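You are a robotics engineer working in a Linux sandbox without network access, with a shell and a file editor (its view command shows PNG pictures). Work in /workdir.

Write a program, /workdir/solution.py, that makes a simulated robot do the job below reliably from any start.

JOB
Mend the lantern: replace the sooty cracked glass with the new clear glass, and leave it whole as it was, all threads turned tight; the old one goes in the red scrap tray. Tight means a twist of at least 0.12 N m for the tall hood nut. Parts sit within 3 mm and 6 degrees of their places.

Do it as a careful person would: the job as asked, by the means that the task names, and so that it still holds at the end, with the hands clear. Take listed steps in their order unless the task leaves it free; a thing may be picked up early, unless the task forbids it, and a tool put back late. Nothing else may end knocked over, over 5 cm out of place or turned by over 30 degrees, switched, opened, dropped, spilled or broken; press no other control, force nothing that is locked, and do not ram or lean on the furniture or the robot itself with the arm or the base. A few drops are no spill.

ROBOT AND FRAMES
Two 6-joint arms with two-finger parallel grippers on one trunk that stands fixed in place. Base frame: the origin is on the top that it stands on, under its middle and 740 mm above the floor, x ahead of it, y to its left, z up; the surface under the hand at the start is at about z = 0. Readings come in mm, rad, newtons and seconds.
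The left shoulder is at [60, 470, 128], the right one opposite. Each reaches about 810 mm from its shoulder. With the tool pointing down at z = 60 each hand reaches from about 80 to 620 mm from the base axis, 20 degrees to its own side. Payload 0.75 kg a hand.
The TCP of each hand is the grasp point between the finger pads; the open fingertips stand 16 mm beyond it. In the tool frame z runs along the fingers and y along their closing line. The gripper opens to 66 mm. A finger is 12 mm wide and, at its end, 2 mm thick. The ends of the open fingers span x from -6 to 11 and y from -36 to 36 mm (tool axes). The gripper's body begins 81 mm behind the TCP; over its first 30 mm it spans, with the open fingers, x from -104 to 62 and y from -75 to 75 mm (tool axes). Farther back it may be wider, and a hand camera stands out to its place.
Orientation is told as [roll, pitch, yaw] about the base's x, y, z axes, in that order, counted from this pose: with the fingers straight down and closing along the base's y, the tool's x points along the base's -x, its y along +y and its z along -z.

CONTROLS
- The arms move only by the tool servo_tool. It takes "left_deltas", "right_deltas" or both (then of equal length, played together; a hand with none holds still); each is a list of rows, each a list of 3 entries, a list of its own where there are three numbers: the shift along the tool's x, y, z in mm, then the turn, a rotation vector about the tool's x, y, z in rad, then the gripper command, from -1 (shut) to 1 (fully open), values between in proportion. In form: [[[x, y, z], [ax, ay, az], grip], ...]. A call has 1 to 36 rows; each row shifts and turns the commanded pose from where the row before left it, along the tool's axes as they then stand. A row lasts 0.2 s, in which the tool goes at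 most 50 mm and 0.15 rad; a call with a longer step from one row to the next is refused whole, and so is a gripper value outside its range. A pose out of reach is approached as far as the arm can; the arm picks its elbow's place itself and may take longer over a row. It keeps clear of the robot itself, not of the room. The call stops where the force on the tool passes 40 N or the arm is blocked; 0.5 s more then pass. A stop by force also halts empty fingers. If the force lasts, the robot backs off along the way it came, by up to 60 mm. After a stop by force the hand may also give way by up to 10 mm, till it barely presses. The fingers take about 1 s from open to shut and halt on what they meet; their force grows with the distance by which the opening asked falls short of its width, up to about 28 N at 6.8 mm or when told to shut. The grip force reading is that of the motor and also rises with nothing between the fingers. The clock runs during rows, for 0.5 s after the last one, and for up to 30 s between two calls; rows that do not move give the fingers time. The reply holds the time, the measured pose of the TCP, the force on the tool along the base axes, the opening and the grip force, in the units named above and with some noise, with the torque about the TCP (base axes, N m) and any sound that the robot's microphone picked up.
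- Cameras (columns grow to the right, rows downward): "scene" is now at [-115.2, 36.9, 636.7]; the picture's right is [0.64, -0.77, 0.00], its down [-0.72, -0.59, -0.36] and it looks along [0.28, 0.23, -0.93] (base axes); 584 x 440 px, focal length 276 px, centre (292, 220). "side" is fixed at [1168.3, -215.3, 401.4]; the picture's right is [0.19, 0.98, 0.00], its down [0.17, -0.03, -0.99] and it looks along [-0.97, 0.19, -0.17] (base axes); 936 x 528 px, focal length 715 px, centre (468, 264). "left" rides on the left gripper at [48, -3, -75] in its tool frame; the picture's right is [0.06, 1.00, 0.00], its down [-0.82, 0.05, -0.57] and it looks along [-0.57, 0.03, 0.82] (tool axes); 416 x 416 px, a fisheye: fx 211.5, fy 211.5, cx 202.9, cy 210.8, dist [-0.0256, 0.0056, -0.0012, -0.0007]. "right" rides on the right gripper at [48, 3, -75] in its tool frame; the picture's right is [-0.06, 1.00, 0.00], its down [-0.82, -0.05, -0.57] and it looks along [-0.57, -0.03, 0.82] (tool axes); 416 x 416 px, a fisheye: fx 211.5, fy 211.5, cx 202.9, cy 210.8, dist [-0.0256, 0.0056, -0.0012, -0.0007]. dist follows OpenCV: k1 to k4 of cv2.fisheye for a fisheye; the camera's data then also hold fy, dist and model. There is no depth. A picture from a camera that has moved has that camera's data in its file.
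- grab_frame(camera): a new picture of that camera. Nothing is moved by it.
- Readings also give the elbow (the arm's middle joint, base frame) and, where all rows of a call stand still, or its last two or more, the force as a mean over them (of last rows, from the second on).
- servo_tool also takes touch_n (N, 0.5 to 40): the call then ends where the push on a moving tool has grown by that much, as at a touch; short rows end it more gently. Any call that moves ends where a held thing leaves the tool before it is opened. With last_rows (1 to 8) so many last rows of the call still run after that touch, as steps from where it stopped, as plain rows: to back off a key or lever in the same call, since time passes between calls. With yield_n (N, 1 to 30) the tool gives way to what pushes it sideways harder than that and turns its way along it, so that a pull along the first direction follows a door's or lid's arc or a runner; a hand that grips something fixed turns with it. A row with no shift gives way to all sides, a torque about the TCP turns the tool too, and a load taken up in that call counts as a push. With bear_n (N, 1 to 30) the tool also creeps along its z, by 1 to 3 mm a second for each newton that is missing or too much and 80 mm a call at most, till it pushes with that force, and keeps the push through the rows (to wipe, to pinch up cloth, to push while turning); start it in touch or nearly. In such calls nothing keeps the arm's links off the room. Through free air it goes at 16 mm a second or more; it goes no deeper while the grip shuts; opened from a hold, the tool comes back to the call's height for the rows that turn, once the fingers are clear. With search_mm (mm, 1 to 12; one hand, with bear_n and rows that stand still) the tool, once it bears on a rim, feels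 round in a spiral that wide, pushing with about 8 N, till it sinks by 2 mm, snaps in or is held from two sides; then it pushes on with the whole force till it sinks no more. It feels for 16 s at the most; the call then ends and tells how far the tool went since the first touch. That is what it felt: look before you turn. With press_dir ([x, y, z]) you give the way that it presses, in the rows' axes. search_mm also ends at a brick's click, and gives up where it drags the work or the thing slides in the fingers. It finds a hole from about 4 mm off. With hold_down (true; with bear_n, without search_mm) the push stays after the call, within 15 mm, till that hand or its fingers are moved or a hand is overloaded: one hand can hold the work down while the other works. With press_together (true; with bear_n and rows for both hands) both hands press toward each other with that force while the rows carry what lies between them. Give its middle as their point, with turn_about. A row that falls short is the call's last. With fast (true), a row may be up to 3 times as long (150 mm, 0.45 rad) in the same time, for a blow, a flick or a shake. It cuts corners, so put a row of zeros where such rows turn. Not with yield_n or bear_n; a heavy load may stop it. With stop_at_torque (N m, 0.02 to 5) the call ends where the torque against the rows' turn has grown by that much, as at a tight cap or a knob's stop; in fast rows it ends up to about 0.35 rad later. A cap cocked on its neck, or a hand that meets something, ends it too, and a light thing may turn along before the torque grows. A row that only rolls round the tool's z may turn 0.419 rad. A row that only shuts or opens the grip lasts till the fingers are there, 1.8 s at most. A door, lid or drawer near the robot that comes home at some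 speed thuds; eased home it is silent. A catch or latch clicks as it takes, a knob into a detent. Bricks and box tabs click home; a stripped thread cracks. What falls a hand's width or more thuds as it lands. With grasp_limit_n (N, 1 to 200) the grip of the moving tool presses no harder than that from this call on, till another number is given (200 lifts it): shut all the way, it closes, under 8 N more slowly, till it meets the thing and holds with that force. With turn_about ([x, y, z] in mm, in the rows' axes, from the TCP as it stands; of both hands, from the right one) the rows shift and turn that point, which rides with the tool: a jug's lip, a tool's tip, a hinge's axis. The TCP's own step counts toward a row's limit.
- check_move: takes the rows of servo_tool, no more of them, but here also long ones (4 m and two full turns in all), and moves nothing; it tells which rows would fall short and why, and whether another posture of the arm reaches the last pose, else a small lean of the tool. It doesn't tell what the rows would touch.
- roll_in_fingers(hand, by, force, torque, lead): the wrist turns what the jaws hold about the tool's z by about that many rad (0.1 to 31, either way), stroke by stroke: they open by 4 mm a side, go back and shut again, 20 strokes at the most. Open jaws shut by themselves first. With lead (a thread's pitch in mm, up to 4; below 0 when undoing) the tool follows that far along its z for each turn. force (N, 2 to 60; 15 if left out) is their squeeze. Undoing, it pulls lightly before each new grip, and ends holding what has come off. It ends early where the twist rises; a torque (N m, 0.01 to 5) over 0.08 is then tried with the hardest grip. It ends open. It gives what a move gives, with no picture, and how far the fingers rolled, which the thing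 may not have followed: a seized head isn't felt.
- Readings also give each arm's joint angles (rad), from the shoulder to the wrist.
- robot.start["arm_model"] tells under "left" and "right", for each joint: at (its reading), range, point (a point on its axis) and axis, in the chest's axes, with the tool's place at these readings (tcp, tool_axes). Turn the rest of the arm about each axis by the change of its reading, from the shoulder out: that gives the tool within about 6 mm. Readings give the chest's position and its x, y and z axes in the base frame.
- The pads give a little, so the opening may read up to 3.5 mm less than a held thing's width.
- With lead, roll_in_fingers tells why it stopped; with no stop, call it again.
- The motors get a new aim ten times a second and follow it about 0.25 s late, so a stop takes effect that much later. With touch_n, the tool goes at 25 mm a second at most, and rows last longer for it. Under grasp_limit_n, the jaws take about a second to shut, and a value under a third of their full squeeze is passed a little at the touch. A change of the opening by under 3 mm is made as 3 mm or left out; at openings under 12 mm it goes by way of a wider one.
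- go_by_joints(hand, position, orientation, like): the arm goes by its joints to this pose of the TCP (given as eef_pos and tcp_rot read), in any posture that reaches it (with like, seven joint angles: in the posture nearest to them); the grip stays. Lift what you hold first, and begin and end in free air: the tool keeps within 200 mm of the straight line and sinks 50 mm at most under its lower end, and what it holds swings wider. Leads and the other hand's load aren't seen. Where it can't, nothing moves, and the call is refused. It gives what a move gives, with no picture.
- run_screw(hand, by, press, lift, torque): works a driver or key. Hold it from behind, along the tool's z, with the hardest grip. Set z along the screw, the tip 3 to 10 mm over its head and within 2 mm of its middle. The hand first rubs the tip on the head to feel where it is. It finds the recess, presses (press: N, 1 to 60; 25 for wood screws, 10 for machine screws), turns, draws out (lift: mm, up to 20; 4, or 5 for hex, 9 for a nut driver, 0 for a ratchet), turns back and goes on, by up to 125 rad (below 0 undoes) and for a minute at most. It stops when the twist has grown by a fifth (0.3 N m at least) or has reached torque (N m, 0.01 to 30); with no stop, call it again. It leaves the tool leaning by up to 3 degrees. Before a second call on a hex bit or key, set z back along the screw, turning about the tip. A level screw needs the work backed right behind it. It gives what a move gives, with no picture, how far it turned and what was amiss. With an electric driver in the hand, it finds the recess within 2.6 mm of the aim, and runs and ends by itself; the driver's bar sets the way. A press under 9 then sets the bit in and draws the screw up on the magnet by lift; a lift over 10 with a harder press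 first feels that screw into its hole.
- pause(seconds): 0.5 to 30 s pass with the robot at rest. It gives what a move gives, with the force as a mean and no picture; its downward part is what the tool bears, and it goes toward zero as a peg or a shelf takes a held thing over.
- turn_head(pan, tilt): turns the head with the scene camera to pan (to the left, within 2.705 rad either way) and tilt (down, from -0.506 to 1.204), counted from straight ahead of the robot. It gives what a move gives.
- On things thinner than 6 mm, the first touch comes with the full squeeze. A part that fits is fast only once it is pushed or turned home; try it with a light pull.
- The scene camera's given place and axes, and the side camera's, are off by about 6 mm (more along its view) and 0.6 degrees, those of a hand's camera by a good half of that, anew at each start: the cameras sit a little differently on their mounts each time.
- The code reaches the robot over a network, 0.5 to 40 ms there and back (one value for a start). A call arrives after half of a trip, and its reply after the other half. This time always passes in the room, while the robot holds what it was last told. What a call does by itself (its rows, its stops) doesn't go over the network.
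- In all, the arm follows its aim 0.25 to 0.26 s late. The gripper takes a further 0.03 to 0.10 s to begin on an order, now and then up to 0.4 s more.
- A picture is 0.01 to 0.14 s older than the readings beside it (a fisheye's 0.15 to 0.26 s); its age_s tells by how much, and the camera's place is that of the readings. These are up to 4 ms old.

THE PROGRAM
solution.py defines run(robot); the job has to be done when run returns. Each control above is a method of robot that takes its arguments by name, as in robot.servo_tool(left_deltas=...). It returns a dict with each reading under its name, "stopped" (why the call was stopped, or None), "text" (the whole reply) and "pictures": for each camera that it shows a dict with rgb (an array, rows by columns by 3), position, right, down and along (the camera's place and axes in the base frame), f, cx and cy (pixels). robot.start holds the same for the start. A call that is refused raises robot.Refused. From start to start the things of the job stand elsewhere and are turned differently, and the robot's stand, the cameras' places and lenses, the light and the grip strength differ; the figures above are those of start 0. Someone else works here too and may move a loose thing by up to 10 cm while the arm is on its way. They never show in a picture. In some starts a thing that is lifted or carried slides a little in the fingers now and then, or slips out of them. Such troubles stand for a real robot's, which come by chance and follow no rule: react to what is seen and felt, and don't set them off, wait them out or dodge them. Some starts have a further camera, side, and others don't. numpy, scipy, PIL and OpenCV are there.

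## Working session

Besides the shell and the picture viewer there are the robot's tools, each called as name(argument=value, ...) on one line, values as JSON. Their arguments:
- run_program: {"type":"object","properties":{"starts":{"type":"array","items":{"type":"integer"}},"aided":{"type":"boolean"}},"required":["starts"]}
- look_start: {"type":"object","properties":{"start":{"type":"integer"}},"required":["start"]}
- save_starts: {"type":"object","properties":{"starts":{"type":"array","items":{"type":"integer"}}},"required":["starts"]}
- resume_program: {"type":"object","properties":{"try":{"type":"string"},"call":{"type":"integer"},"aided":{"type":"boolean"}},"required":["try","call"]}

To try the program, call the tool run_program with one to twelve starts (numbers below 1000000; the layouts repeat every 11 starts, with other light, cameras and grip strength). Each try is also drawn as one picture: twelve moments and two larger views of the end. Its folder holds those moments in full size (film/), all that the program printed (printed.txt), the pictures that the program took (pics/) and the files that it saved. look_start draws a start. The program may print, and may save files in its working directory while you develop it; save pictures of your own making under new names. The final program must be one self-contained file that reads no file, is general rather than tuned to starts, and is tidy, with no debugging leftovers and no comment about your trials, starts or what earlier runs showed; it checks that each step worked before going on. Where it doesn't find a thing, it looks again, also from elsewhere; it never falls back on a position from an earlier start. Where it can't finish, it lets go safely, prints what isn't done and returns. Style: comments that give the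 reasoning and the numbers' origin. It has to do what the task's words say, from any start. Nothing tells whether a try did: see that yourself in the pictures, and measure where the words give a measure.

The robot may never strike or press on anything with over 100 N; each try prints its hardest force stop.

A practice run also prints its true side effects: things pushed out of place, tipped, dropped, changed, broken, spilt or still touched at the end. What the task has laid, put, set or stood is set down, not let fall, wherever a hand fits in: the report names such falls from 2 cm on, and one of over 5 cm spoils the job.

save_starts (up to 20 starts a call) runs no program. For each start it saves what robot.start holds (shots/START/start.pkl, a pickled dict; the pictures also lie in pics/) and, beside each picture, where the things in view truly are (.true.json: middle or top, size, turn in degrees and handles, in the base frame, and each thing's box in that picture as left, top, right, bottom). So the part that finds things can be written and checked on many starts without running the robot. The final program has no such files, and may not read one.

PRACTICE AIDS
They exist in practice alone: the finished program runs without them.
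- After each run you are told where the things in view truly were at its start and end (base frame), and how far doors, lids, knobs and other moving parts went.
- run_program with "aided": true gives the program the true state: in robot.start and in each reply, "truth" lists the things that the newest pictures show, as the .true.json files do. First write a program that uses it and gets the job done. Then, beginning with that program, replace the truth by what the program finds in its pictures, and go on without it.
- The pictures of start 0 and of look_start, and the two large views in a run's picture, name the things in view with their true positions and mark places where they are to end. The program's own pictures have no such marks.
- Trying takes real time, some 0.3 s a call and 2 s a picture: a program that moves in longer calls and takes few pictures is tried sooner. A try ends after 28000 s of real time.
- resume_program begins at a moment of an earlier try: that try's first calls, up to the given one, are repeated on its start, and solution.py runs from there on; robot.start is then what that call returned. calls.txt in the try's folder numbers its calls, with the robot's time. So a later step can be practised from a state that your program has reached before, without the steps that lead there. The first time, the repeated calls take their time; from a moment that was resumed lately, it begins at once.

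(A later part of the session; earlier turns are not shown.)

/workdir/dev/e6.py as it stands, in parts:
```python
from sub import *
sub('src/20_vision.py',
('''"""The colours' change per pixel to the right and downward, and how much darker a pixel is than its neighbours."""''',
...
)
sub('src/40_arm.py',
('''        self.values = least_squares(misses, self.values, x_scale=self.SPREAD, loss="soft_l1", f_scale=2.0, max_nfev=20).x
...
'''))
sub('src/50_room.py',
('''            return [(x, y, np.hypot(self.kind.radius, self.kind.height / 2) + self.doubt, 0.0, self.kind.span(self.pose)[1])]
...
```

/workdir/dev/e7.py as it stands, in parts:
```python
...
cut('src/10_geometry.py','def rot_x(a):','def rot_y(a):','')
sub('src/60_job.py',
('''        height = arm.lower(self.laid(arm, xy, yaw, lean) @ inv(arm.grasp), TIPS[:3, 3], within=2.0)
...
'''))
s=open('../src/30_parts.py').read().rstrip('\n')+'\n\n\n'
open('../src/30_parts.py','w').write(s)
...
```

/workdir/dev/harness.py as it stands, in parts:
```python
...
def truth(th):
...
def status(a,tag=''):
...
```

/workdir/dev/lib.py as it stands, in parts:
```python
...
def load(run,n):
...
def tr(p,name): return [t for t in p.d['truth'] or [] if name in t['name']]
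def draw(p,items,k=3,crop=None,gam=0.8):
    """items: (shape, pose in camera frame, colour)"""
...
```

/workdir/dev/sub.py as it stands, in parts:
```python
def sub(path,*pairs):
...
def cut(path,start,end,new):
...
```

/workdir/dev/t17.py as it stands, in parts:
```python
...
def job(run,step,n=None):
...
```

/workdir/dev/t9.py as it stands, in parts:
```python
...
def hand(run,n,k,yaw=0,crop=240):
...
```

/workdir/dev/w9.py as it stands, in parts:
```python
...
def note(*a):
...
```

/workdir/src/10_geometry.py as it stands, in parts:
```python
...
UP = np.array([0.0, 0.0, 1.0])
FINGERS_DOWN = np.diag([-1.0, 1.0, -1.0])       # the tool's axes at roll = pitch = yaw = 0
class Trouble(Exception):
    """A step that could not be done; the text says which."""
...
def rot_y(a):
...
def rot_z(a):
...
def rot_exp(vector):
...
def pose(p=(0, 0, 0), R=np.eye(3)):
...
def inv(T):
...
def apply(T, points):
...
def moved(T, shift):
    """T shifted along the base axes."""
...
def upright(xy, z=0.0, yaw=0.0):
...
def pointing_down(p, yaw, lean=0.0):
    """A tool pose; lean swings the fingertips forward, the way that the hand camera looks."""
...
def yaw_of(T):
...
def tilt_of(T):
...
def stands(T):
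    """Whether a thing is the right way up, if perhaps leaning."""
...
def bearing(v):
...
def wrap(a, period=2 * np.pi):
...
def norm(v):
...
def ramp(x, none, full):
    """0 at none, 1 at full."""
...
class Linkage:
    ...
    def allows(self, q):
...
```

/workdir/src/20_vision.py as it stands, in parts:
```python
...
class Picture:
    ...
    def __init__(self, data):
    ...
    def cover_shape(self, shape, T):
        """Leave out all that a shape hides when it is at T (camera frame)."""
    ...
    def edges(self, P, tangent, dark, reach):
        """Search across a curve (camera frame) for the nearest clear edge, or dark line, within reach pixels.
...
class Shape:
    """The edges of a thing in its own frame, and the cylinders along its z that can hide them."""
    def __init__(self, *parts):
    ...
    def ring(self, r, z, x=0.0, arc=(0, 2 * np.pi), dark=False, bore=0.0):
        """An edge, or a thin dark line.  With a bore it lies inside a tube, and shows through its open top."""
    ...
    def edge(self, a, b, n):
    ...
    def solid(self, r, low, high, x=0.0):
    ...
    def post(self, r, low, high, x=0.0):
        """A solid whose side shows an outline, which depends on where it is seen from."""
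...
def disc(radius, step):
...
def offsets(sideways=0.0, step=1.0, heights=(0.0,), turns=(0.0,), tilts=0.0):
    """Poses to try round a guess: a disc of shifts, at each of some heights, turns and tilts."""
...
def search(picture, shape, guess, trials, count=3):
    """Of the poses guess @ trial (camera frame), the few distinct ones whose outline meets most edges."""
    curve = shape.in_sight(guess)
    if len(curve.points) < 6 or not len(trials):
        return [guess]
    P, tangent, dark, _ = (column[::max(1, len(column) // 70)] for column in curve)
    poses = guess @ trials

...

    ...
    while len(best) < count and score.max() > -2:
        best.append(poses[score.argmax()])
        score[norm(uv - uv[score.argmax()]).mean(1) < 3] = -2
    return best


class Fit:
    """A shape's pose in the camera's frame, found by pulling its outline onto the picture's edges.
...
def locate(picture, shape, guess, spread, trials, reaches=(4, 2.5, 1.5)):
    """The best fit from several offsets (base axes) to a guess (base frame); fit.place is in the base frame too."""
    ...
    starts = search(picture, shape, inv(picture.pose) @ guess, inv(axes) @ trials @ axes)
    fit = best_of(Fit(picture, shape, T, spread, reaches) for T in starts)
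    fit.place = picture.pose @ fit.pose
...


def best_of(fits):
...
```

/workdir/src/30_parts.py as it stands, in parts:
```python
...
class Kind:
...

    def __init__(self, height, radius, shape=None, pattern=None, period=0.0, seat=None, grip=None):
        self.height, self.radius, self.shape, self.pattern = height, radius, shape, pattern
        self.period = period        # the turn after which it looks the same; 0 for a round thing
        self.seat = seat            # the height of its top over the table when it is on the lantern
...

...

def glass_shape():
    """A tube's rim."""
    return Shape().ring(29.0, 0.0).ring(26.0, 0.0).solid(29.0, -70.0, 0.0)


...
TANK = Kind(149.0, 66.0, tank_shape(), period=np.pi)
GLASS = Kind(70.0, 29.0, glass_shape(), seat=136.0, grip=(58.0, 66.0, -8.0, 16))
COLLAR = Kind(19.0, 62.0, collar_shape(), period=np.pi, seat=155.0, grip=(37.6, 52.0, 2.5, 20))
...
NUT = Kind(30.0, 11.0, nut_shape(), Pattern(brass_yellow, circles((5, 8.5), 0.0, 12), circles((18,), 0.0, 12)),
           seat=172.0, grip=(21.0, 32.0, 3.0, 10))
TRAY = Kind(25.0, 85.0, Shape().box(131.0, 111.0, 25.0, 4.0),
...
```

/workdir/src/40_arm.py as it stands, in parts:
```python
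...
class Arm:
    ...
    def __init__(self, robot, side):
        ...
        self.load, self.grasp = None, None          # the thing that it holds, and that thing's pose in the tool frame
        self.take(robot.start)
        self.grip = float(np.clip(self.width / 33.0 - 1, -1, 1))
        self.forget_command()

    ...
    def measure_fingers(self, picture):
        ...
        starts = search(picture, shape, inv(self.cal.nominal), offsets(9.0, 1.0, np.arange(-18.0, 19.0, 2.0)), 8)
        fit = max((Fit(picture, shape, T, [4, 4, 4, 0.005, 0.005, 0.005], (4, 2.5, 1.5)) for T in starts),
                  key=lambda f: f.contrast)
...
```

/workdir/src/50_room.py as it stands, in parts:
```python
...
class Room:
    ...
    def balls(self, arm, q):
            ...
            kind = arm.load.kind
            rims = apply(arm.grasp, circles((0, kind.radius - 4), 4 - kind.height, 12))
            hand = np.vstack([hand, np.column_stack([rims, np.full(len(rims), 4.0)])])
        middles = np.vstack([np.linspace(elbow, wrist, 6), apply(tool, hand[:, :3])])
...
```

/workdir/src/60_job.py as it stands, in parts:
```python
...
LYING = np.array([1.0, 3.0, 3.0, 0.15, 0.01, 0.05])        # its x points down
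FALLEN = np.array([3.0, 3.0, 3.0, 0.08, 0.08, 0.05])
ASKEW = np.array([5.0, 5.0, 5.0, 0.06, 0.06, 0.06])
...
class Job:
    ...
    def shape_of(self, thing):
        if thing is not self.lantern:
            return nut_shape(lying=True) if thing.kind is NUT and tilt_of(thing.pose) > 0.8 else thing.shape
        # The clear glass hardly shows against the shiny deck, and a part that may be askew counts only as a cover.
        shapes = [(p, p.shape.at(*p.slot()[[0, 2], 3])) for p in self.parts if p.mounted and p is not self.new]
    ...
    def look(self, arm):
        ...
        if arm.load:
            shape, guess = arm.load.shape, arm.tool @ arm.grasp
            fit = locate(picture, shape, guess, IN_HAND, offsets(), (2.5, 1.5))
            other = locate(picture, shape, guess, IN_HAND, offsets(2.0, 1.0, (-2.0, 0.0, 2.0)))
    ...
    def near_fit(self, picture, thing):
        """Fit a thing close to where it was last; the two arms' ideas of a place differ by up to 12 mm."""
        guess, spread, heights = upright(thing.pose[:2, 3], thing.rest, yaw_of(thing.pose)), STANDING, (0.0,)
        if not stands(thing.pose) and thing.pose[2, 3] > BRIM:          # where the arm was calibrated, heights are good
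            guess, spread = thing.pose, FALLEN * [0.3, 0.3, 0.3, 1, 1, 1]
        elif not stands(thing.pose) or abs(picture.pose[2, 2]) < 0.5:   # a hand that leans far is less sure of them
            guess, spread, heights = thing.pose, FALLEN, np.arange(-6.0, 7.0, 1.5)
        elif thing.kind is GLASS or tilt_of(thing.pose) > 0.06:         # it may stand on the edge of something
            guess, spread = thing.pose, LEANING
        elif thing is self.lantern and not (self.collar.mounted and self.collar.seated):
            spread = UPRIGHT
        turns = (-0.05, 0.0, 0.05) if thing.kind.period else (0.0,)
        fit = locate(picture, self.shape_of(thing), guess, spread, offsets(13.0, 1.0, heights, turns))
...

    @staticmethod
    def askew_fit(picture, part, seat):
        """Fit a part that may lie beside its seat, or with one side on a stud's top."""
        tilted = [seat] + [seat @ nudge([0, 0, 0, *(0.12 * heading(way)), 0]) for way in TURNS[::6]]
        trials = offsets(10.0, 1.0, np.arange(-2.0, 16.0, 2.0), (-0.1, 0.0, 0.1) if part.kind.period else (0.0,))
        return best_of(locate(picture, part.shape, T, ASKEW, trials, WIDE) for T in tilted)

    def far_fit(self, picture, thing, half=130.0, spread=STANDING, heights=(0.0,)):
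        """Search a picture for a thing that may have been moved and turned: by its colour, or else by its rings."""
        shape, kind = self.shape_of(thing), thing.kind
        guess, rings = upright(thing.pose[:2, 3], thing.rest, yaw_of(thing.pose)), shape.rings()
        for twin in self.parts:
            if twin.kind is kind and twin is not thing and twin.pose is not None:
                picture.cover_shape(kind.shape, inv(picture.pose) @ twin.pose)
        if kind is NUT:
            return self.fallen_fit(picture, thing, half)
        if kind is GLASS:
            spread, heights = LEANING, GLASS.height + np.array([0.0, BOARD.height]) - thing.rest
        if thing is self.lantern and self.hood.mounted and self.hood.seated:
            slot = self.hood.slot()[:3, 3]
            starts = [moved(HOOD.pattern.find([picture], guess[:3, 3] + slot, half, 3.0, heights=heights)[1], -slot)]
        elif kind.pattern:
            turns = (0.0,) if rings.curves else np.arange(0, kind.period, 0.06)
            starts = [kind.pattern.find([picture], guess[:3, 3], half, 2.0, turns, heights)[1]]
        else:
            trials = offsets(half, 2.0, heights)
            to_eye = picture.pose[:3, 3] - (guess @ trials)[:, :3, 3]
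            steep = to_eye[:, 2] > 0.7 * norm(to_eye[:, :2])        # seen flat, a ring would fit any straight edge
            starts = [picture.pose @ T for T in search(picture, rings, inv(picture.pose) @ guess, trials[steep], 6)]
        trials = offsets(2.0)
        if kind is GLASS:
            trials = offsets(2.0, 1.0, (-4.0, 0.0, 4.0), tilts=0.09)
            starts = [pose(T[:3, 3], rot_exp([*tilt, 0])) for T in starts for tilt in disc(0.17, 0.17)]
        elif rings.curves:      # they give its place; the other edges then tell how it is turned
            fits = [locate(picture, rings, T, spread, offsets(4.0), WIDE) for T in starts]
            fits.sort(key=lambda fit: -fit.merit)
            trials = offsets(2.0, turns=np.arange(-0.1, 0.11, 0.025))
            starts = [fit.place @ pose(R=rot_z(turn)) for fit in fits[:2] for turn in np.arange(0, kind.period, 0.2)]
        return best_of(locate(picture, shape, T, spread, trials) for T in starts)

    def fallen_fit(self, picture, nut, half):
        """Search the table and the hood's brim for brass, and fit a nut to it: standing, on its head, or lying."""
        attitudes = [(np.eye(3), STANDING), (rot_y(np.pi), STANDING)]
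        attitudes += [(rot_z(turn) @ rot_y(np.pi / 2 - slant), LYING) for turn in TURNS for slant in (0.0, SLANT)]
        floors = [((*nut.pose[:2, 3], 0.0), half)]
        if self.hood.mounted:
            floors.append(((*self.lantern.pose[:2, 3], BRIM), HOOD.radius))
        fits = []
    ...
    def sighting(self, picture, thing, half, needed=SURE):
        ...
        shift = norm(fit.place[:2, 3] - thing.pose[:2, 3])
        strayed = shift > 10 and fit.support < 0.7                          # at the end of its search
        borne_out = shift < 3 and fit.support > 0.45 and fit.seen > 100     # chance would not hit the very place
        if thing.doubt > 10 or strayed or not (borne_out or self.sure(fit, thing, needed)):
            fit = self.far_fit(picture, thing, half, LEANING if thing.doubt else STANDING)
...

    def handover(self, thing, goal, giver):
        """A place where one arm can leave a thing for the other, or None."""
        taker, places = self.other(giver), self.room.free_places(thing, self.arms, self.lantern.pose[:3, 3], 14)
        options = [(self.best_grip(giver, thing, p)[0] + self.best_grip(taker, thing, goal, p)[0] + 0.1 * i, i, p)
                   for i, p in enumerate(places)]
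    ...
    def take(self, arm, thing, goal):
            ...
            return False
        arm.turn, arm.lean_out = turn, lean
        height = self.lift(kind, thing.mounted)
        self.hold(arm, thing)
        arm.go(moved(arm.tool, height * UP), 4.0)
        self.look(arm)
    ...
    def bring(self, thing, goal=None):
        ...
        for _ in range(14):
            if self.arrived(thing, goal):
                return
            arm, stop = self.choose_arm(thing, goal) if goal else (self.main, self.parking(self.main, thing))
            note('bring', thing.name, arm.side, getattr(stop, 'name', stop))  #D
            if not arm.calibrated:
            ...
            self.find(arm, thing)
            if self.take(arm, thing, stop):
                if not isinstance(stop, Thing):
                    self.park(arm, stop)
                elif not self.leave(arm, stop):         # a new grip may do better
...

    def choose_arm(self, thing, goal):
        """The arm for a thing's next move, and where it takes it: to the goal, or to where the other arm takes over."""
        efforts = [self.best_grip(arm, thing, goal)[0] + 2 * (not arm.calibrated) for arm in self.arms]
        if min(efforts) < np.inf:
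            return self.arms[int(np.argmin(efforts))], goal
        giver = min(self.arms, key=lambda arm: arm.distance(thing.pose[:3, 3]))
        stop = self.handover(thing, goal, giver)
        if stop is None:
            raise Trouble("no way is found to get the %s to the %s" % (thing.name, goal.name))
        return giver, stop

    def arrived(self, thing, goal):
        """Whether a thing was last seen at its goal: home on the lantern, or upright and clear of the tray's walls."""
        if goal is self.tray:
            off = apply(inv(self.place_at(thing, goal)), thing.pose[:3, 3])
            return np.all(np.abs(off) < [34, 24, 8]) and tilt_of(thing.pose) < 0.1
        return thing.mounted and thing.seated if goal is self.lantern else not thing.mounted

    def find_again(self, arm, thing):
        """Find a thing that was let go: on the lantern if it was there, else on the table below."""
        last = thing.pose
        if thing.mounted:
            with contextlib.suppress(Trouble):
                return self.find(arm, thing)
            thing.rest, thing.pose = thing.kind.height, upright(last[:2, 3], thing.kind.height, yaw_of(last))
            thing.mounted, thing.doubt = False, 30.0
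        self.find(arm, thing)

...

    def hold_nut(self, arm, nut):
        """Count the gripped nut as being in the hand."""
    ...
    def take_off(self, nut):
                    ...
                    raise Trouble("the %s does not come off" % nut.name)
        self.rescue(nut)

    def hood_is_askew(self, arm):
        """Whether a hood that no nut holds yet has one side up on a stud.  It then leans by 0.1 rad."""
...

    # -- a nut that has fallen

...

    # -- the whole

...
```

View /workdir/dev/m.png

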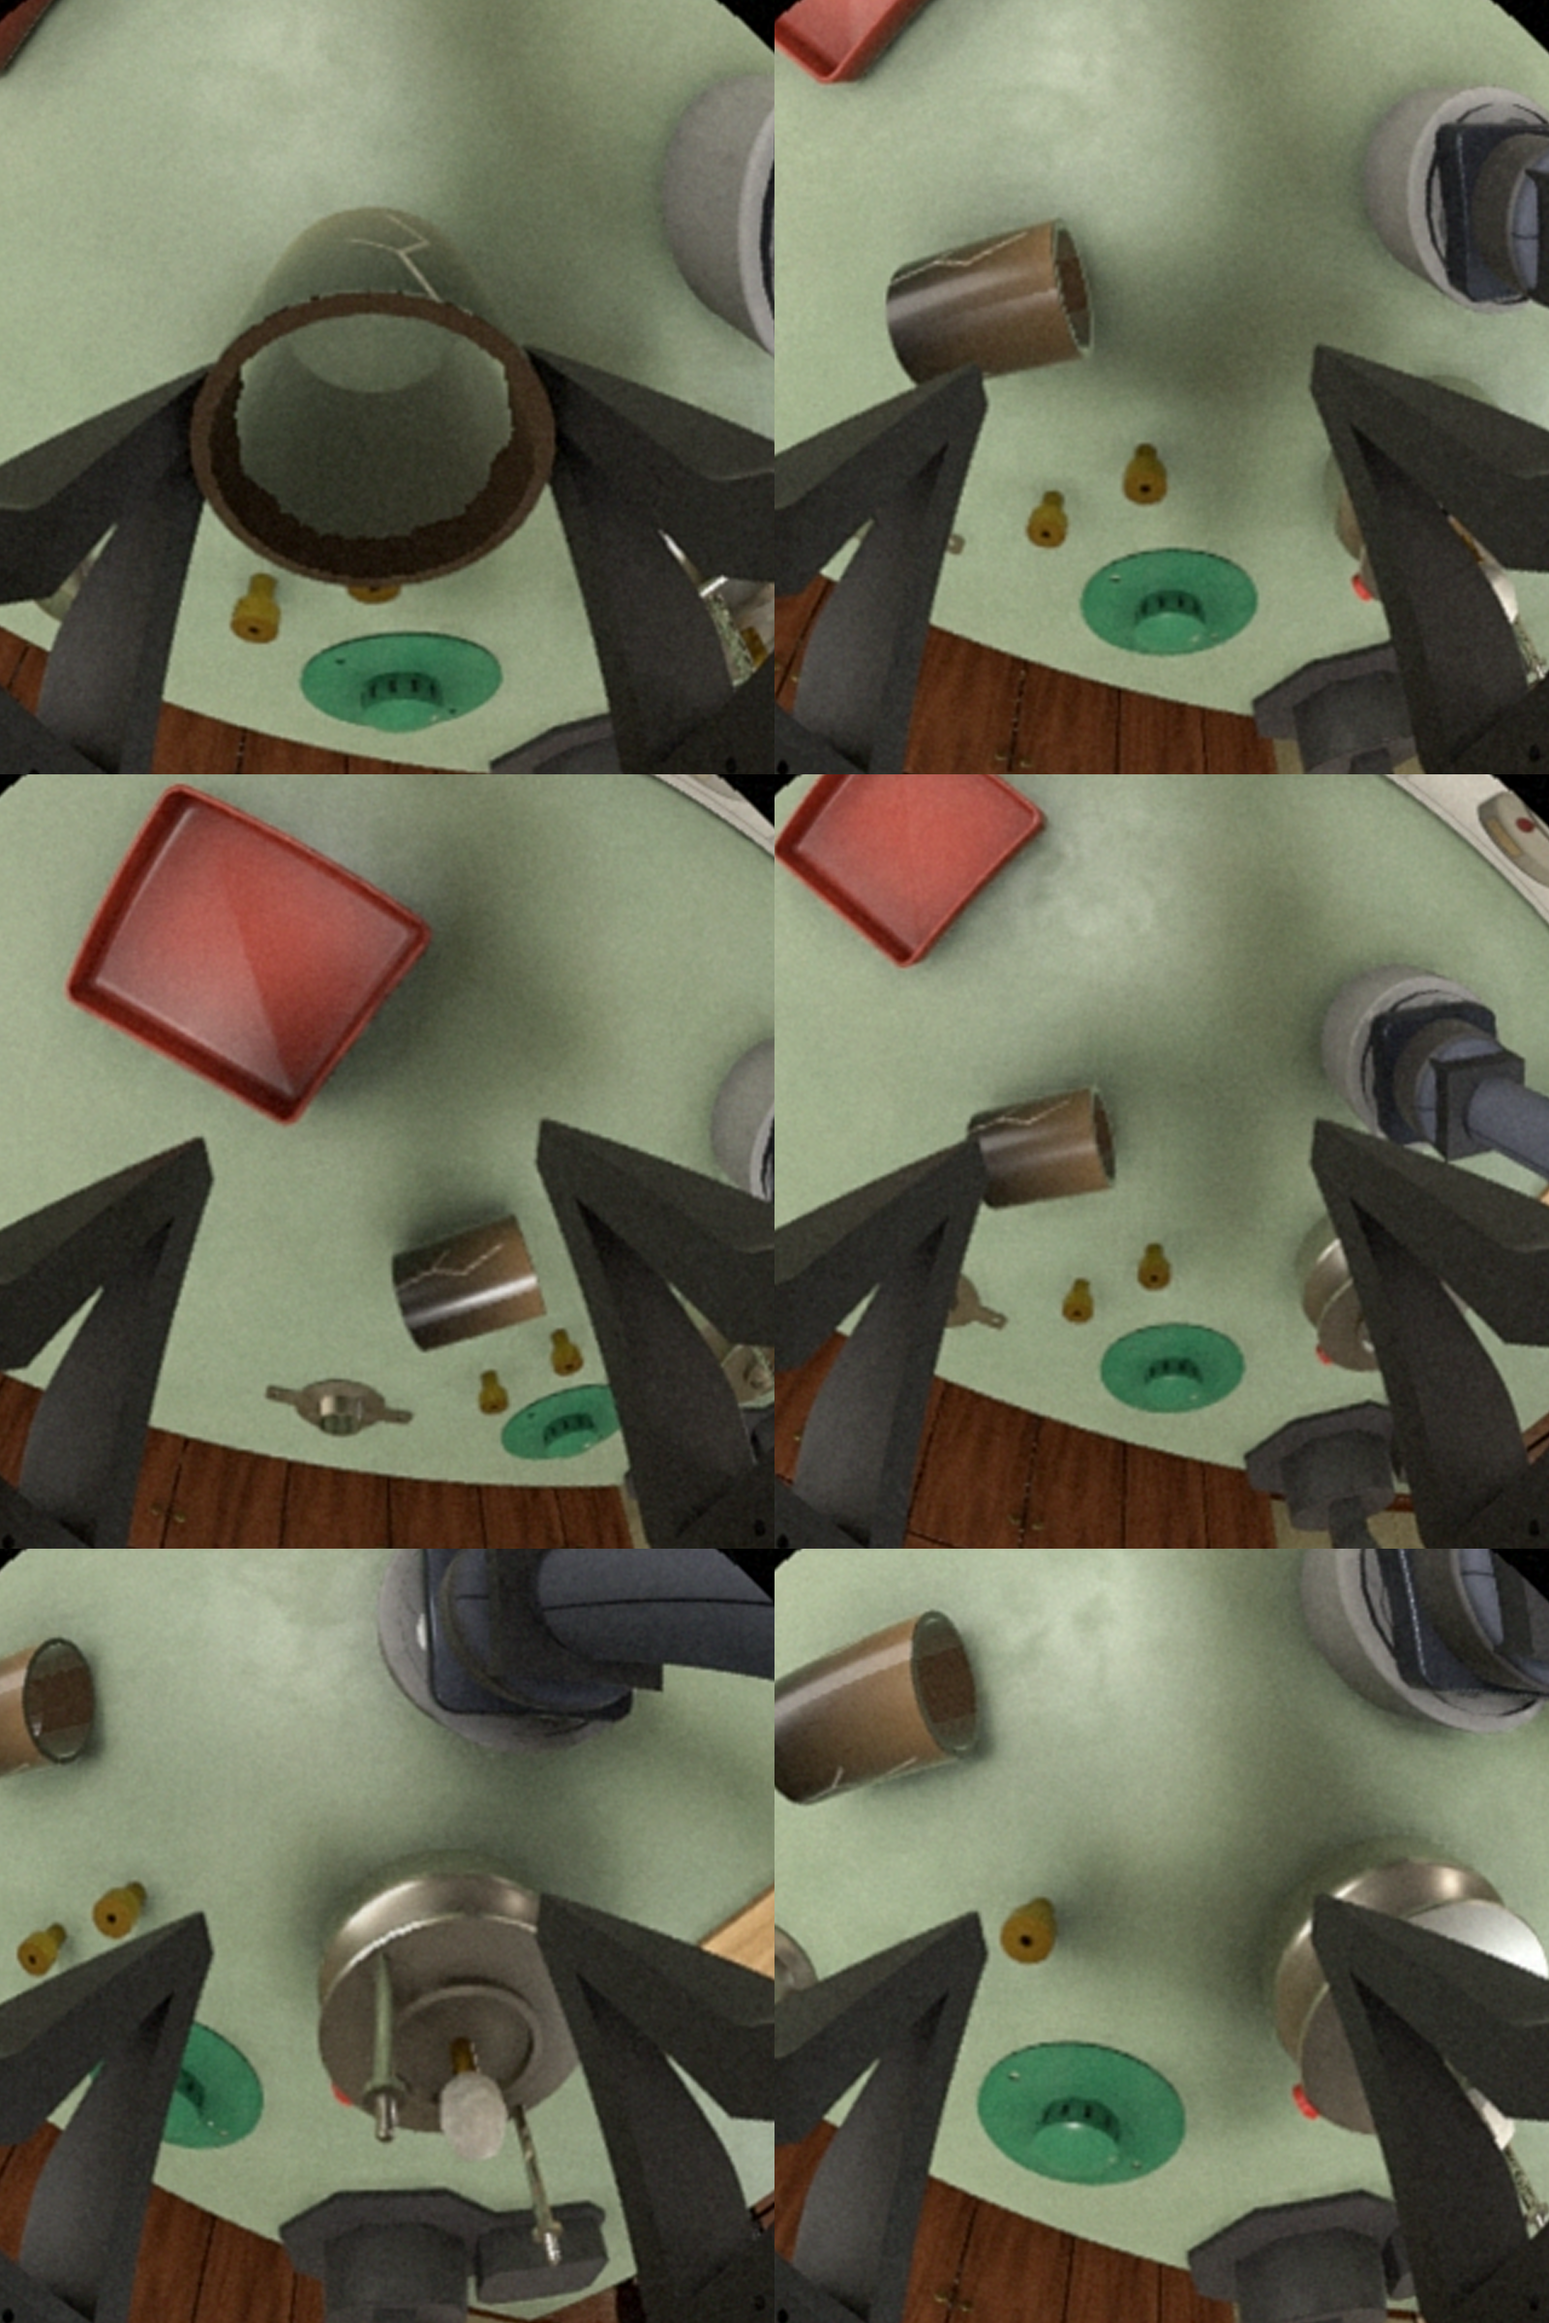

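```bash
cd /workdir/dev; cp -r ../src src_027; cat > e8.py <<'EOF'
from sub import *
sub('src/30_parts.py',
('''    def __init__(self, height, radius, shape=None, pattern=None, period=0.0, seat=None, grip=None):
        self.height, self.radius, self.shape, self.pattern = height, radius, shape, pattern
''','''    def __init__(self, height, radius, shape, pattern=None, period=0.0, seat=None, grip=None, lying=None):
        self.height, self.radius, self.shape, self.pattern = height, radius, shape, pattern
        self.lying = lying          # its shape as seen from the side, if it can lie on that
'''),
('''def glass_shape():
    """A tube's rim."""
    return Shape().ring(29.0, 0.0).ring(26.0, 0.0).solid(29.0, -70.0, 0.0)
''','''def glass_shape(lying=False):
    """A tube's rim.  One that lies shows its side and its other rim as well."""
    rim = Shape().ring(29.0, 0.0).ring(26.0, 0.0)
    return rim.post(29.0, -70.0, 0.0).ring(29.0, -70.0).ring(26.0, -70.0) if lying else rim.solid(29.0, -70.0, 0.0)
'''),
('''GLASS = Kind(70.0, 29.0, glass_shape(), seat=136.0, grip=(58.0, 66.0, -8.0, 16))''',
 '''GLASS = Kind(70.0, 29.0, glass_shape(), seat=136.0, grip=(58.0, 66.0, -8.0, 16), lying=glass_shape(True))'''),
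('''           seat=172.0, grip=(21.0, 32.0, 3.0, 10))''','''           seat=172.0, grip=(21.0, 32.0, 3.0, 10), lying=nut_shape(True))'''),
)
sub('src/50_room.py',
('''            rims = apply(arm.grasp, circles((0, kind.radius - 4), 4 - kind.height, 12))
''','''            ends = (4 - kind.height, -4.0) if kind.lying else (4 - kind.height,)
            rims = apply(arm.grasp, np.vstack([circles((0, kind.radius - 4), z, 12) for z in ends]))
'''))
sub('src/60_job.py',
('''            return nut_shape(lying=True) if thing.kind is NUT and tilt_of(thing.pose) > 0.8 else thing.shape
''','''            return thing.kind.lying if thing.kind.lying and tilt_of(thing.pose) > 0.8 else thing.shape
'''),
('''            shape, guess = arm.load.shape, arm.tool @ arm.grasp
''','''            sideways = arm.load.kind is GLASS and tilt_of(arm.grasp) > 0.55        # only a fallen one is held so
            shape, guess = GLASS.lying if sideways else arm.load.shape, arm.tool @ arm.grasp
'''),
('''        guess, spread, heights = upright(thing.pose[:2, 3], thing.rest, yaw_of(thing.pose)), STANDING, (0.0,)
        if not stands(thing.pose) and thing.pose[2, 3] > BRIM:          # where the arm was calibrated, heights are good
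            guess, spread = thing.pose, FALLEN * [0.3, 0.3, 0.3, 1, 1, 1]
        elif not stands(thing.pose) or abs(picture.pose[2, 2]) < 0.5:   # a hand that leans far is less sure of them
            guess, spread, heights = thing.pose, FALLEN, np.arange(-6.0, 7.0, 1.5)
        elif thing.kind is GLASS or tilt_of(thing.pose) > 0.06:         # it may stand on the edge of something
            guess, spread = thing.pose, LEANING
        elif thing is self.lantern and not (self.collar.mounted and self.collar.seated):
            spread = UPRIGHT
''','''        guess, heights = thing.pose, (0.0,)
        if not stands(thing.pose) and thing.pose[2, 3] > BRIM:          # where the arm was calibrated, heights are good
            spread = FALLEN * [0.3, 0.3, 0.3, 1, 1, 1]
        elif not stands(thing.pose) or abs(picture.pose[2, 2]) < 0.5:   # a hand that leans far is less sure of them
            spread, heights = FALLEN, np.arange(-6.0, 7.0, 1.5)
        elif thing.kind is GLASS or tilt_of(thing.pose) > 0.06:         # it may stand on the edge of something
            spread = LEANING
        else:       # level on its support, or as high as it last seemed: far from its mark an arm may be 10 mm off
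            guess, seemed = upright(thing.pose[:2, 3], thing.rest, yaw_of(thing.pose)), thing.pose[2, 3] - thing.rest
            spread = UPRIGHT if thing is self.lantern and not (self.collar.mounted and self.collar.seated) else STANDING
            heights += (seemed,) * bool(abs(seemed) > 3)
'''),
('''        borne_out = shift < 3 and fit.support > 0.45 and fit.seen > 100     # chance would not hit the very place
''','''        # Chance would not hit the very place, so a fit that does is believed with less support.
        borne_out = shift < 3 and fit.seen > 100 and min(fit.support - 0.15, fit.keyed) > 0.3
'''),
('''        strayed = shift > 10 and fit.support < 0.7                          # at the end of its search
''','''        strayed = shift > 10 and fit.support < 0.7      # at the end of its search
'''),
('''            if self.arrived(thing, goal):
                return
            arm, stop = self.choose_arm(thing, goal) if goal else (self.main, self.parking(self.main, thing))
''','''            if self.arrived(thing, goal):
                return
            arm, stop = self.choose_arm(thing, goal)
'''),
('''            if self.take(arm, thing, stop):
                if not isinstance(stop, Thing):
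''','''            if stop is None or not stands(thing.pose):
                self.rescue(arm, thing)
            elif self.take(arm, thing, stop):
                if not isinstance(stop, Thing):
'''),
('''        self.rescue(nut)

    def hood_is_askew''','''        self.rescue(arm, nut)

    def hood_is_askew'''),
('''                self.rescue(nut)
            if nut.mounted: ''','''                self.rescue(arm, nut)
            if nut.mounted: '''),
('''    def handover(self, thing, goal, giver):
        """A place where one arm can leave a thing for the other, or None."""
        taker, places = self.other(giver), self.room.free_places(thing, self.arms, self.lantern.pose[:3, 3], 14)
''','''    def handover(self, thing, goal, giver, taker):
        """A place where one arm can leave a thing for the other, or for a new grip of its own; None if there is none."""
        places = self.room.free_places(thing, [giver, taker], self.lantern.pose[:3, 3], 14)
'''),
)
cut('src/60_job.py','    def choose_arm(self, thing, goal):','    def find_again(self',
'''    def choose_arm(self, thing, goal):
        """The arm for a thing's next move, and where to: the goal, a place on the table, or None if it has fallen."""
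        nearest = sorted(self.arms, key=lambda arm: arm.distance(thing.pose[:3, 3]))
        if not stands(thing.pose):
            return nearest[0], None
        if goal is None:
            return self.main, self.parking(self.main, thing)
        # Only the main arm has learnt its errors at the lantern, so the close fit of the holes is left to it.
        able = [self.main] if thing.kind.period else self.arms
        efforts = [self.best_grip(arm, thing, goal)[0] + 2 * (not arm.calibrated) for arm in able]
        if min(efforts) < np.inf:
            return able[int(np.argmin(efforts))], goal
        for giver in nearest:
            stop = self.handover(thing, goal, giver, self.main if thing.kind.period else self.other(giver))
            if stop is not None:
                return giver, stop
        raise Trouble("no way is found to get the %s to the %s" % (thing.name, goal.name))

    def arrived(self, thing, goal):
        """Whether a thing was last seen at its goal: home on the lantern, or on the tray's floor within its walls."""
        if goal is self.tray:
            off = apply(inv(goal.pose) @ thing.pose, (0, 0, -thing.kind.height / 2))
            flat = tilt_of(thing.pose) < 0.1 or tilt_of(thing.pose) > np.pi / 2 - 0.1
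            return flat and np.all(np.abs(off[:2]) < [34, 24]) and thing.kind.span(thing.pose)[0] < TRAY_FLOOR + 8
        return thing.mounted and thing.seated if goal is self.lantern else not thing.mounted

''')
cut('src/60_job.py','    def far_fit(self, picture','    def fallen_fit(self',
'''    def far_fit(self, picture, thing, half=130.0, spread=STANDING, heights=(0.0,)):
        """Search a picture for a thing that may have been moved and turned: by its colour, or else by its rings."""
        shape, kind = self.shape_of(thing), thing.kind
        guess, rings = upright(thing.pose[:2, 3], thing.rest, yaw_of(thing.pose)), shape.rings()
        for other in self.parts + [self.lantern]:       # a nut looks like its twin, and a glass like any ring
            if other is not thing and other.pose is not None and kind in (other.kind, GLASS):
                picture.cover_shape(other.kind.shape, inv(picture.pose) @ other.pose)
        if kind is NUT:
            return self.fallen_fit(picture, thing, half)
        if kind is GLASS:
            return self.glass_fit(picture, thing, half)
        if thing is self.lantern and self.hood.mounted and self.hood.seated:
            slot = self.hood.slot()[:3, 3]
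            starts = [moved(HOOD.pattern.find([picture], guess[:3, 3] + slot, half, 3.0, heights=heights)[1], -slot)]
        elif kind.pattern:
            turns = (0.0,) if rings.curves else np.arange(0, kind.period, 0.06)
            starts = [kind.pattern.find([picture], guess[:3, 3], half, 2.0, turns, heights)[1]]
        else:
            starts = self.ring_search(picture, rings, guess, offsets(half, 2.0, heights))
        trials = offsets(2.0)
        if rings.curves:        # they give its place; the other edges then tell how it is turned
            fits = [locate(picture, rings, T, spread, offsets(4.0), WIDE) for T in starts]
            fits.sort(key=lambda fit: -fit.merit)
            trials = offsets(2.0, turns=np.arange(-0.1, 0.11, 0.025))
            starts = [fit.place @ pose(R=rot_z(turn)) for fit in fits[:2] for turn in np.arange(0, kind.period, 0.2)]
        return best_of(locate(picture, shape, T, spread, trials) for T in starts)

    @staticmethod
    def ring_search(picture, rings, guess, trials):
        """The likeliest places of level rings, among those seen steeply: seen flat, they fit any straight edge."""
        to_eye = picture.pose[:3, 3] - (guess @ trials)[:, :3, 3]
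        steep = to_eye[:, 2] > 0.7 * norm(to_eye[:, :2])
        return [picture.pose @ T for T in search(picture, rings, inv(picture.pose) @ guess, trials[steep], 6)]

    def glass_fit(self, picture, glass, half):
        """Search for a glass on the table or on the board: standing, leaning, or else on its side."""
        guess, floors = upright(glass.pose[:2, 3], GLASS.height), (0.0, BOARD.height)
        starts = self.ring_search(picture, glass.shape.rings(), guess, offsets(half, 2.0, floors))
        trials = offsets(2.0, 1.0, (-4.0, 0.0, 4.0), tilts=0.09)
        standing = best_of(locate(picture, glass.shape, pose(T[:3, 3], rot_exp([*tilt, 0])), LEANING, trials)
                           for T in starts for tilt in disc(0.17, 0.17))
        if standing.support * standing.shown > 0.75:
            return standing
        # The outline of its side changes with where it is seen from, so the search goes patch by patch.
        fits, trials = [], offsets(36.0, 3.0)
        for xy, turn in itertools.product(disc(half - 25, 50.0) + guess[:2, 3], np.arange(0, np.pi, np.pi / 18)):
            T = pose([*xy, GLASS.radius + 2.0], rot_z(turn) @ rot_y(np.pi / 2)) @ pose(GLASS.height / 2 * UP)
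            axes = pose(R=T[:3, :3])
            fits += scored_search(picture, GLASS.lying, inv(picture.pose) @ T, inv(axes) @ trials @ axes, 1)
        fits.sort(key=lambda option: -option[0])
        trials = offsets(3.0, 1.0, (-6.0, -3.0, 0.0, 3.0, 6.0))
        lying = [locate(picture, GLASS.lying, picture.pose @ T, ROLLED, trials, WIDE) for _, T in fits[:12]]
        return max([standing] + lying, key=lambda fit: fit.support * min(fit.shown + 0.3, 1))

''')
cut('src/60_job.py','    # -- a nut that has fallen','    # -- the whole',
'''    # -- a nut or a glass that has fallen

    @staticmethod
    def loose_grip(kind, place, turn, lean):
        """The tool pose that grips such a thing anywhere.  For one on its side, the turn counts from its axis."""
        lying = tilt_of(place) > 0.8
        by_head = kind is NUT and not (lying and abs(np.sin(turn)) > 0.5)       # else end to end
        handle = apply(place, (0, 0, -6.0 if by_head else -kind.height / 2))
        handle[2] = max(handle[2], kind.span(place)[0] + 11.5)
        return pointing_down(handle, turn + bearing(place[:3, 2]) * lying, lean) @ inv(TIPS)

    def strain(self, arm, thing, T):
        """How awkward it is to have the tool at T and to lift it from there; inf if impossible."""
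        joints = [arm.cal.readings_for(moved(T, z * UP)) for z in (3.0, 45.0)]
        lean = -np.arcsin(T[2, 0])
        if not all(arm.links.allows(q) for q in joints) or not np.min(SWINGS) - 0.06 < lean < np.max(SWINGS) + 0.06:
            return np.inf
        gap = self.room.gaps(arm, joints, [thing]).min()
        return abs(joints[0][5]) / 2 + 6 * ramp(gap, 30, 2) if gap > 2 else np.inf

    def best_swing(self, arm, thing, place):
        """The least effort to get a thing at this place nearer to upright, and the turn and the two leans for it."""
        options, kind = [], thing.kind
        turns = TURNS[::2] if tilt_of(place) < 0.8 else TURNS[::6] if kind is NUT else TURNS[::12]  # a glass is too long
        for turn, (lean, after) in itertools.product(turns, SWINGS):
            T = self.loose_grip(kind, place, turn, lean)
            swung = self.loose_grip(kind, place, turn, after) @ inv(T) @ place
            gain = swung[2, 2] - place[2, 2] if kind is NUT else abs(swung[2, 2]) - abs(place[2, 2])
            if gain > -0.5:     # a hand that leans forward has its camera low, and sees the thing less well
                options.append((self.strain(arm, thing, T) + 5 * (1 - gain) + 1.5 * max(lean, 0), turn, lean, after))
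        return min(options)

    @staticmethod
    def laid(arm, xy, yaw, lean):
        """The pose in which what the hand holds rests on the table, with the tool at about this yaw and lean."""
        R, kind = (pointing_down((0, 0, 0), yaw, lean) @ arm.grasp)[:3, :3], arm.load.kind
        axis = UP * R[2, 2] if abs(R[2, 2]) > 0.7 else np.r_[R[:2, 2], np.clip(R[2, 2], 0, SLANT * (kind is NUT))]
        R = rot_exp(np.cross(R[:, 2], axis / norm(axis))) @ R
        place = pose([*xy, 0], R) @ pose(kind.height / 2 * UP)
        return moved(place, -kind.span(place)[0] * UP)

    def lay_down(self, arm, lean):
        """Set what the hand holds down with this lean, at a place and heading from which it is easy to take again."""
        thing, options = arm.load, []
        if thing.kind is GLASS and (pointing_down((0, 0, 0), 0.0, lean) @ arm.grasp)[2, 2] < -0.7:     # its ends are alike
            arm.grasp = arm.grasp @ pose(-GLASS.height * UP, rot_y(np.pi))
        for i, xy in enumerate(self.room.free_places(thing, [arm], arm.tool[:3, 3], 15)):
            for yaw in TURNS[::2]:
                place = self.laid(arm, xy, yaw, lean)
                effort = self.strain(arm, thing, place @ inv(arm.grasp))
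                if effort < np.inf:
                    further = 0 if stands(place) else self.best_swing(arm, thing, place)[0]
                    options.append((effort + further, i, yaw, xy))
            if options and min(options)[0] < 2.5:
                break
        if not options:
            raise Trouble("there is no room for the %s" % thing.name)
        _, _, yaw, xy = min(options)
        self.room.travel(arm, moved(self.laid(arm, xy, yaw, lean) @ inv(arm.grasp), 20 * UP))
        self.look(arm)
        arm.lower(self.laid(arm, xy, yaw, lean) @ inv(arm.grasp), TIPS[:3, 3], within=2.0)
        status(arm, 'laid')  #D
        self.release(arm, xy)
        thing.doubt = 12.0      # it may roll or topple
        self.withdraw(arm, thing)

    def rescue(self, arm, thing):
        """See that a loose thing stands where the hand can take it; a quarter turn at a time rights it."""
        kind = thing.kind
        for _ in range(8):
            if thing.mounted or stands(thing.pose) and (kind is not NUT or thing.pose[2, 3] < BRIM
                                                        and self.efforts(arm, thing, thing.pose, False, 0.0).min() < np.inf):
                return
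            arm.open_to(kind.height + 12)
            effort, turn, lean, after = self.best_swing(arm, thing, thing.pose)
            note('rescue', thing.name, thing.pose[:3, 3], thing.pose[:3, 2], effort, turn, lean, after, truth(thing))  #D
            if effort < np.inf and self.reach_round(arm, thing, lambda: self.loose_grip(kind, thing.pose, turn, lean)):
                arm.shut(kind.squeeze)
                status(arm, 'shut')  #D
                if kind.width - 4 < arm.width < kind.height + 4:
                    self.hold_loose(arm, thing)
                    arm.go(moved(arm.tool, 25 * UP), 4.0)
                    self.look(arm)
                    self.lay_down(arm, after)
                else:
                    self.withdraw(arm, thing)
            self.find(arm, thing)
        raise Trouble("the fallen %s cannot be stood up" % thing.name)

''')
s=open('../src/60_job.py').read().replace('hold_nut','hold_loose')
s=s.replace('''    def hold_loose(self, arm, nut):
        """Count the gripped nut as being in the hand."""
        arm.turn, arm.lean_out = wrap(yaw_of(arm.tool @ pose(R=FINGERS_DOWN)) - yaw_of(nut.pose)), 0.0
        self.hold(arm, nut)

''','')
s=s.replace('''    @staticmethod
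    def hold(arm, thing):
        """From now on a thing counts as being in the hand."""
''','''    @staticmethod
    def hold(arm, thing, turn=None, lean=0.0):
        """From now on a thing counts as being in the hand, gripped with this turn (else as it stands) and lean."""
        arm.turn = wrap(yaw_of(arm.tool @ pose(R=FINGERS_DOWN)) - yaw_of(thing.pose)) if turn is None else turn
        arm.lean_out = lean
''').replace('hold_loose','hold')
s=s.replace('''        arm.turn, arm.lean_out = turn, lean
        height = self.lift(kind, thing.mounted)
        self.hold(arm, thing)
''','''        height = self.lift(kind, thing.mounted)
        self.hold(arm, thing, turn, lean)
''')
s=s.replace('''FALLEN = np.array''','''ROLLED = np.array([3.0, 3.0, 3.0, 0.1, 0.01, 0.05])        # the same for a glass, in any heading
FALLEN = np.array''',1)
open('../src/60_job.py','w').write(s)
sub('src/40_arm.py',
('''        self.take(robot.start)
''','''        self.turn, self.lean_out = 0.0, 0.0         # how it is gripped: the hand's turn in its frame, and the lean
        self.take(robot.start)
'''))
sub('src/20_vision.py',
('''    """Of the poses guess @ trial (camera frame), the few distinct ones whose outline meets most edges."""
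''','''    """Of the poses guess @ trial (camera frame), the few distinct ones whose outline meets most edges, with scores."""
'''),
('''        return [guess]
''','''        return [(0.0, guess)]
'''),
('''        best.append(poses[score.argmax()])
''','''        best.append((score.max(), poses[score.argmax()]))
'''),
('''    fit = best_of(Fit(picture, shape, T, spread, reaches) for T in starts)''','''    fit = best_of(Fit(picture, shape, T, spread, reaches) for _, T in starts)'''),
)
sub('src/40_arm.py',('''(4, 2.5, 1.5)) for T in starts),''','''(4, 2.5, 1.5)) for _, T in starts),'''))
sub('src/60_job.py',('scored_search','search'),('[picture.pose @ T for T in search(picture, rings','[picture.pose @ T for _, T in search(picture, rings'))
EOF
python3 e8.py; cd ..; grep -n "search(" src/*.py | cut -c1-150; grep -n "LYING\|ROLLED" src/*.py | cut -c1-150; dev/build.sh
cd dev; cat > x2.py <<'EOF'
from t17 import *
import sys,time
ims=[]
for a in sys.argv[1:]:
    run,step,n,who=a.split(':');n=int(n)
    j=job(run,int(step),n);p=load(run,n);th=getattr(j,who);t0=time.time()
    f=j.far_fit(p,th,140.,LEANING);mid=apply(f.place,(0,0,-35))
    print(n,'%.2f seen %d shown %.2f'%(f.support,f.seen,f.shown),mid,f.place[:3,2],'%.1fs'%(time.time()-t0),[(t['centre'],t.get('tilt')) for t in tr(p,'sooty' if who=='old' else 'new clear')])
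    ims.append(draw(p,[(th.shape if stands(f.place) else GLASS.lying,f.pose,(255,0,0))],k=1.6,crop=[20,20,390,350],gam=0.9))
while len(ims)%3: ims.append(0*ims[0])
Image.fromarray(np.vstack([np.hstack(ims[i:i+3]) for i in range(0,len(ims),3)])).save('m.png')
EOF
python3 x2.py 027_68:6:{61,62,63,64,66,67,68,69,58}:old
```

```text
src/20_vision.py:234:def search(picture, shape, guess, trials, count=3):
src/20_vision.py:310:    starts = search(picture, shape, inv(picture.pose) @ guess, inv(axes) @ trials @ axes)
src/40_arm.py:311:        starts = search(picture, shape, inv(self.cal.nominal), offsets(9.0, 1.0, np.arange(-18.0, 19.0, 2.0)), 8)
src/60_job.py:179:            starts = self.ring_search(picture, rings, guess, offsets(half, 2.0, heights))
src/60_job.py:189:    def ring_search(picture, rings, guess, trials):
src/60_job.py:193:        return [picture.pose @ T for _, T in search(picture, rings, inv(picture.pose) @ guess, trials[steep], 6)]
src/60_job.py:198:        starts = self.ring_search(picture, glass.shape.rings(), guess, offsets(half, 2.0, floors))
src/60_job.py:209:            fits += search(picture, GLASS.lying, inv(picture.pose) @ T, inv(axes) @ trials @ axes, 1)
src/60_job.py:13:LYING = np.array([1.0, 3.0, 3.0, 0.15, 0.01, 0.05])        # its x points down
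src/60_job.py:14:ROLLED = np.array([3.0, 3.0, 3.0, 0.1, 0.01, 0.05])        # the same for a glass, in any heading
src/60_job.py:212:        lying = [locate(picture, GLASS.lying, picture.pose @ T, ROLLED, trials, WIDE) for _, T in fits[:12]]
src/60_job.py:218:        attitudes += [(rot_z(turn) @ rot_y(np.pi / 2 - slant), LYING) for turn in TURNS for slant in (0.0, SLANT)]
src/60_job.py:230:                fits.append(locate(picture, nut_shape(spread is LYING), guess, spread, trials))
61 0.82 seen 228 shown 0.92 [217.21   8.57  26.24] [0.05 0.99 0.13] 15.6s []
62 0.96 seen 248 shown 1.00 [212.91   0.17  33.64] [ 1.   -0.03 -0.02] 14.7s []
63 0.81 seen 223 shown 0.90 [215.88   2.29  30.71] [-1.    0.07 -0.02] 15.5s []
64 0.80 seen 220 shown 0.89 [216.16   2.34  33.55] [ 1.   -0.06 -0.01] 16.0s []
66 0.73 seen 205 shown 0.83 [212.82  65.32  38.34] [0.03 1.   0.04] 15.2s []
67 0.53 seen 202 shown 0.81 [ 25.4  120.5   36.12] [0.62 0.78 0.04] 15.5s []
68 0.70 seen 171 shown 0.68 [117.77 194.21  39.05] [0.74 0.67 0.04] 14.9s []
69 0.72 seen 104 shown 0.42 [ 43.78 175.6   27.65] [ 0.95  0.31 -0.03] 12.7s []
58 0.91 seen 167 shown 1.00 [152.63   5.45  39.38] [ 0. -0.  1.] 6.4s []
```

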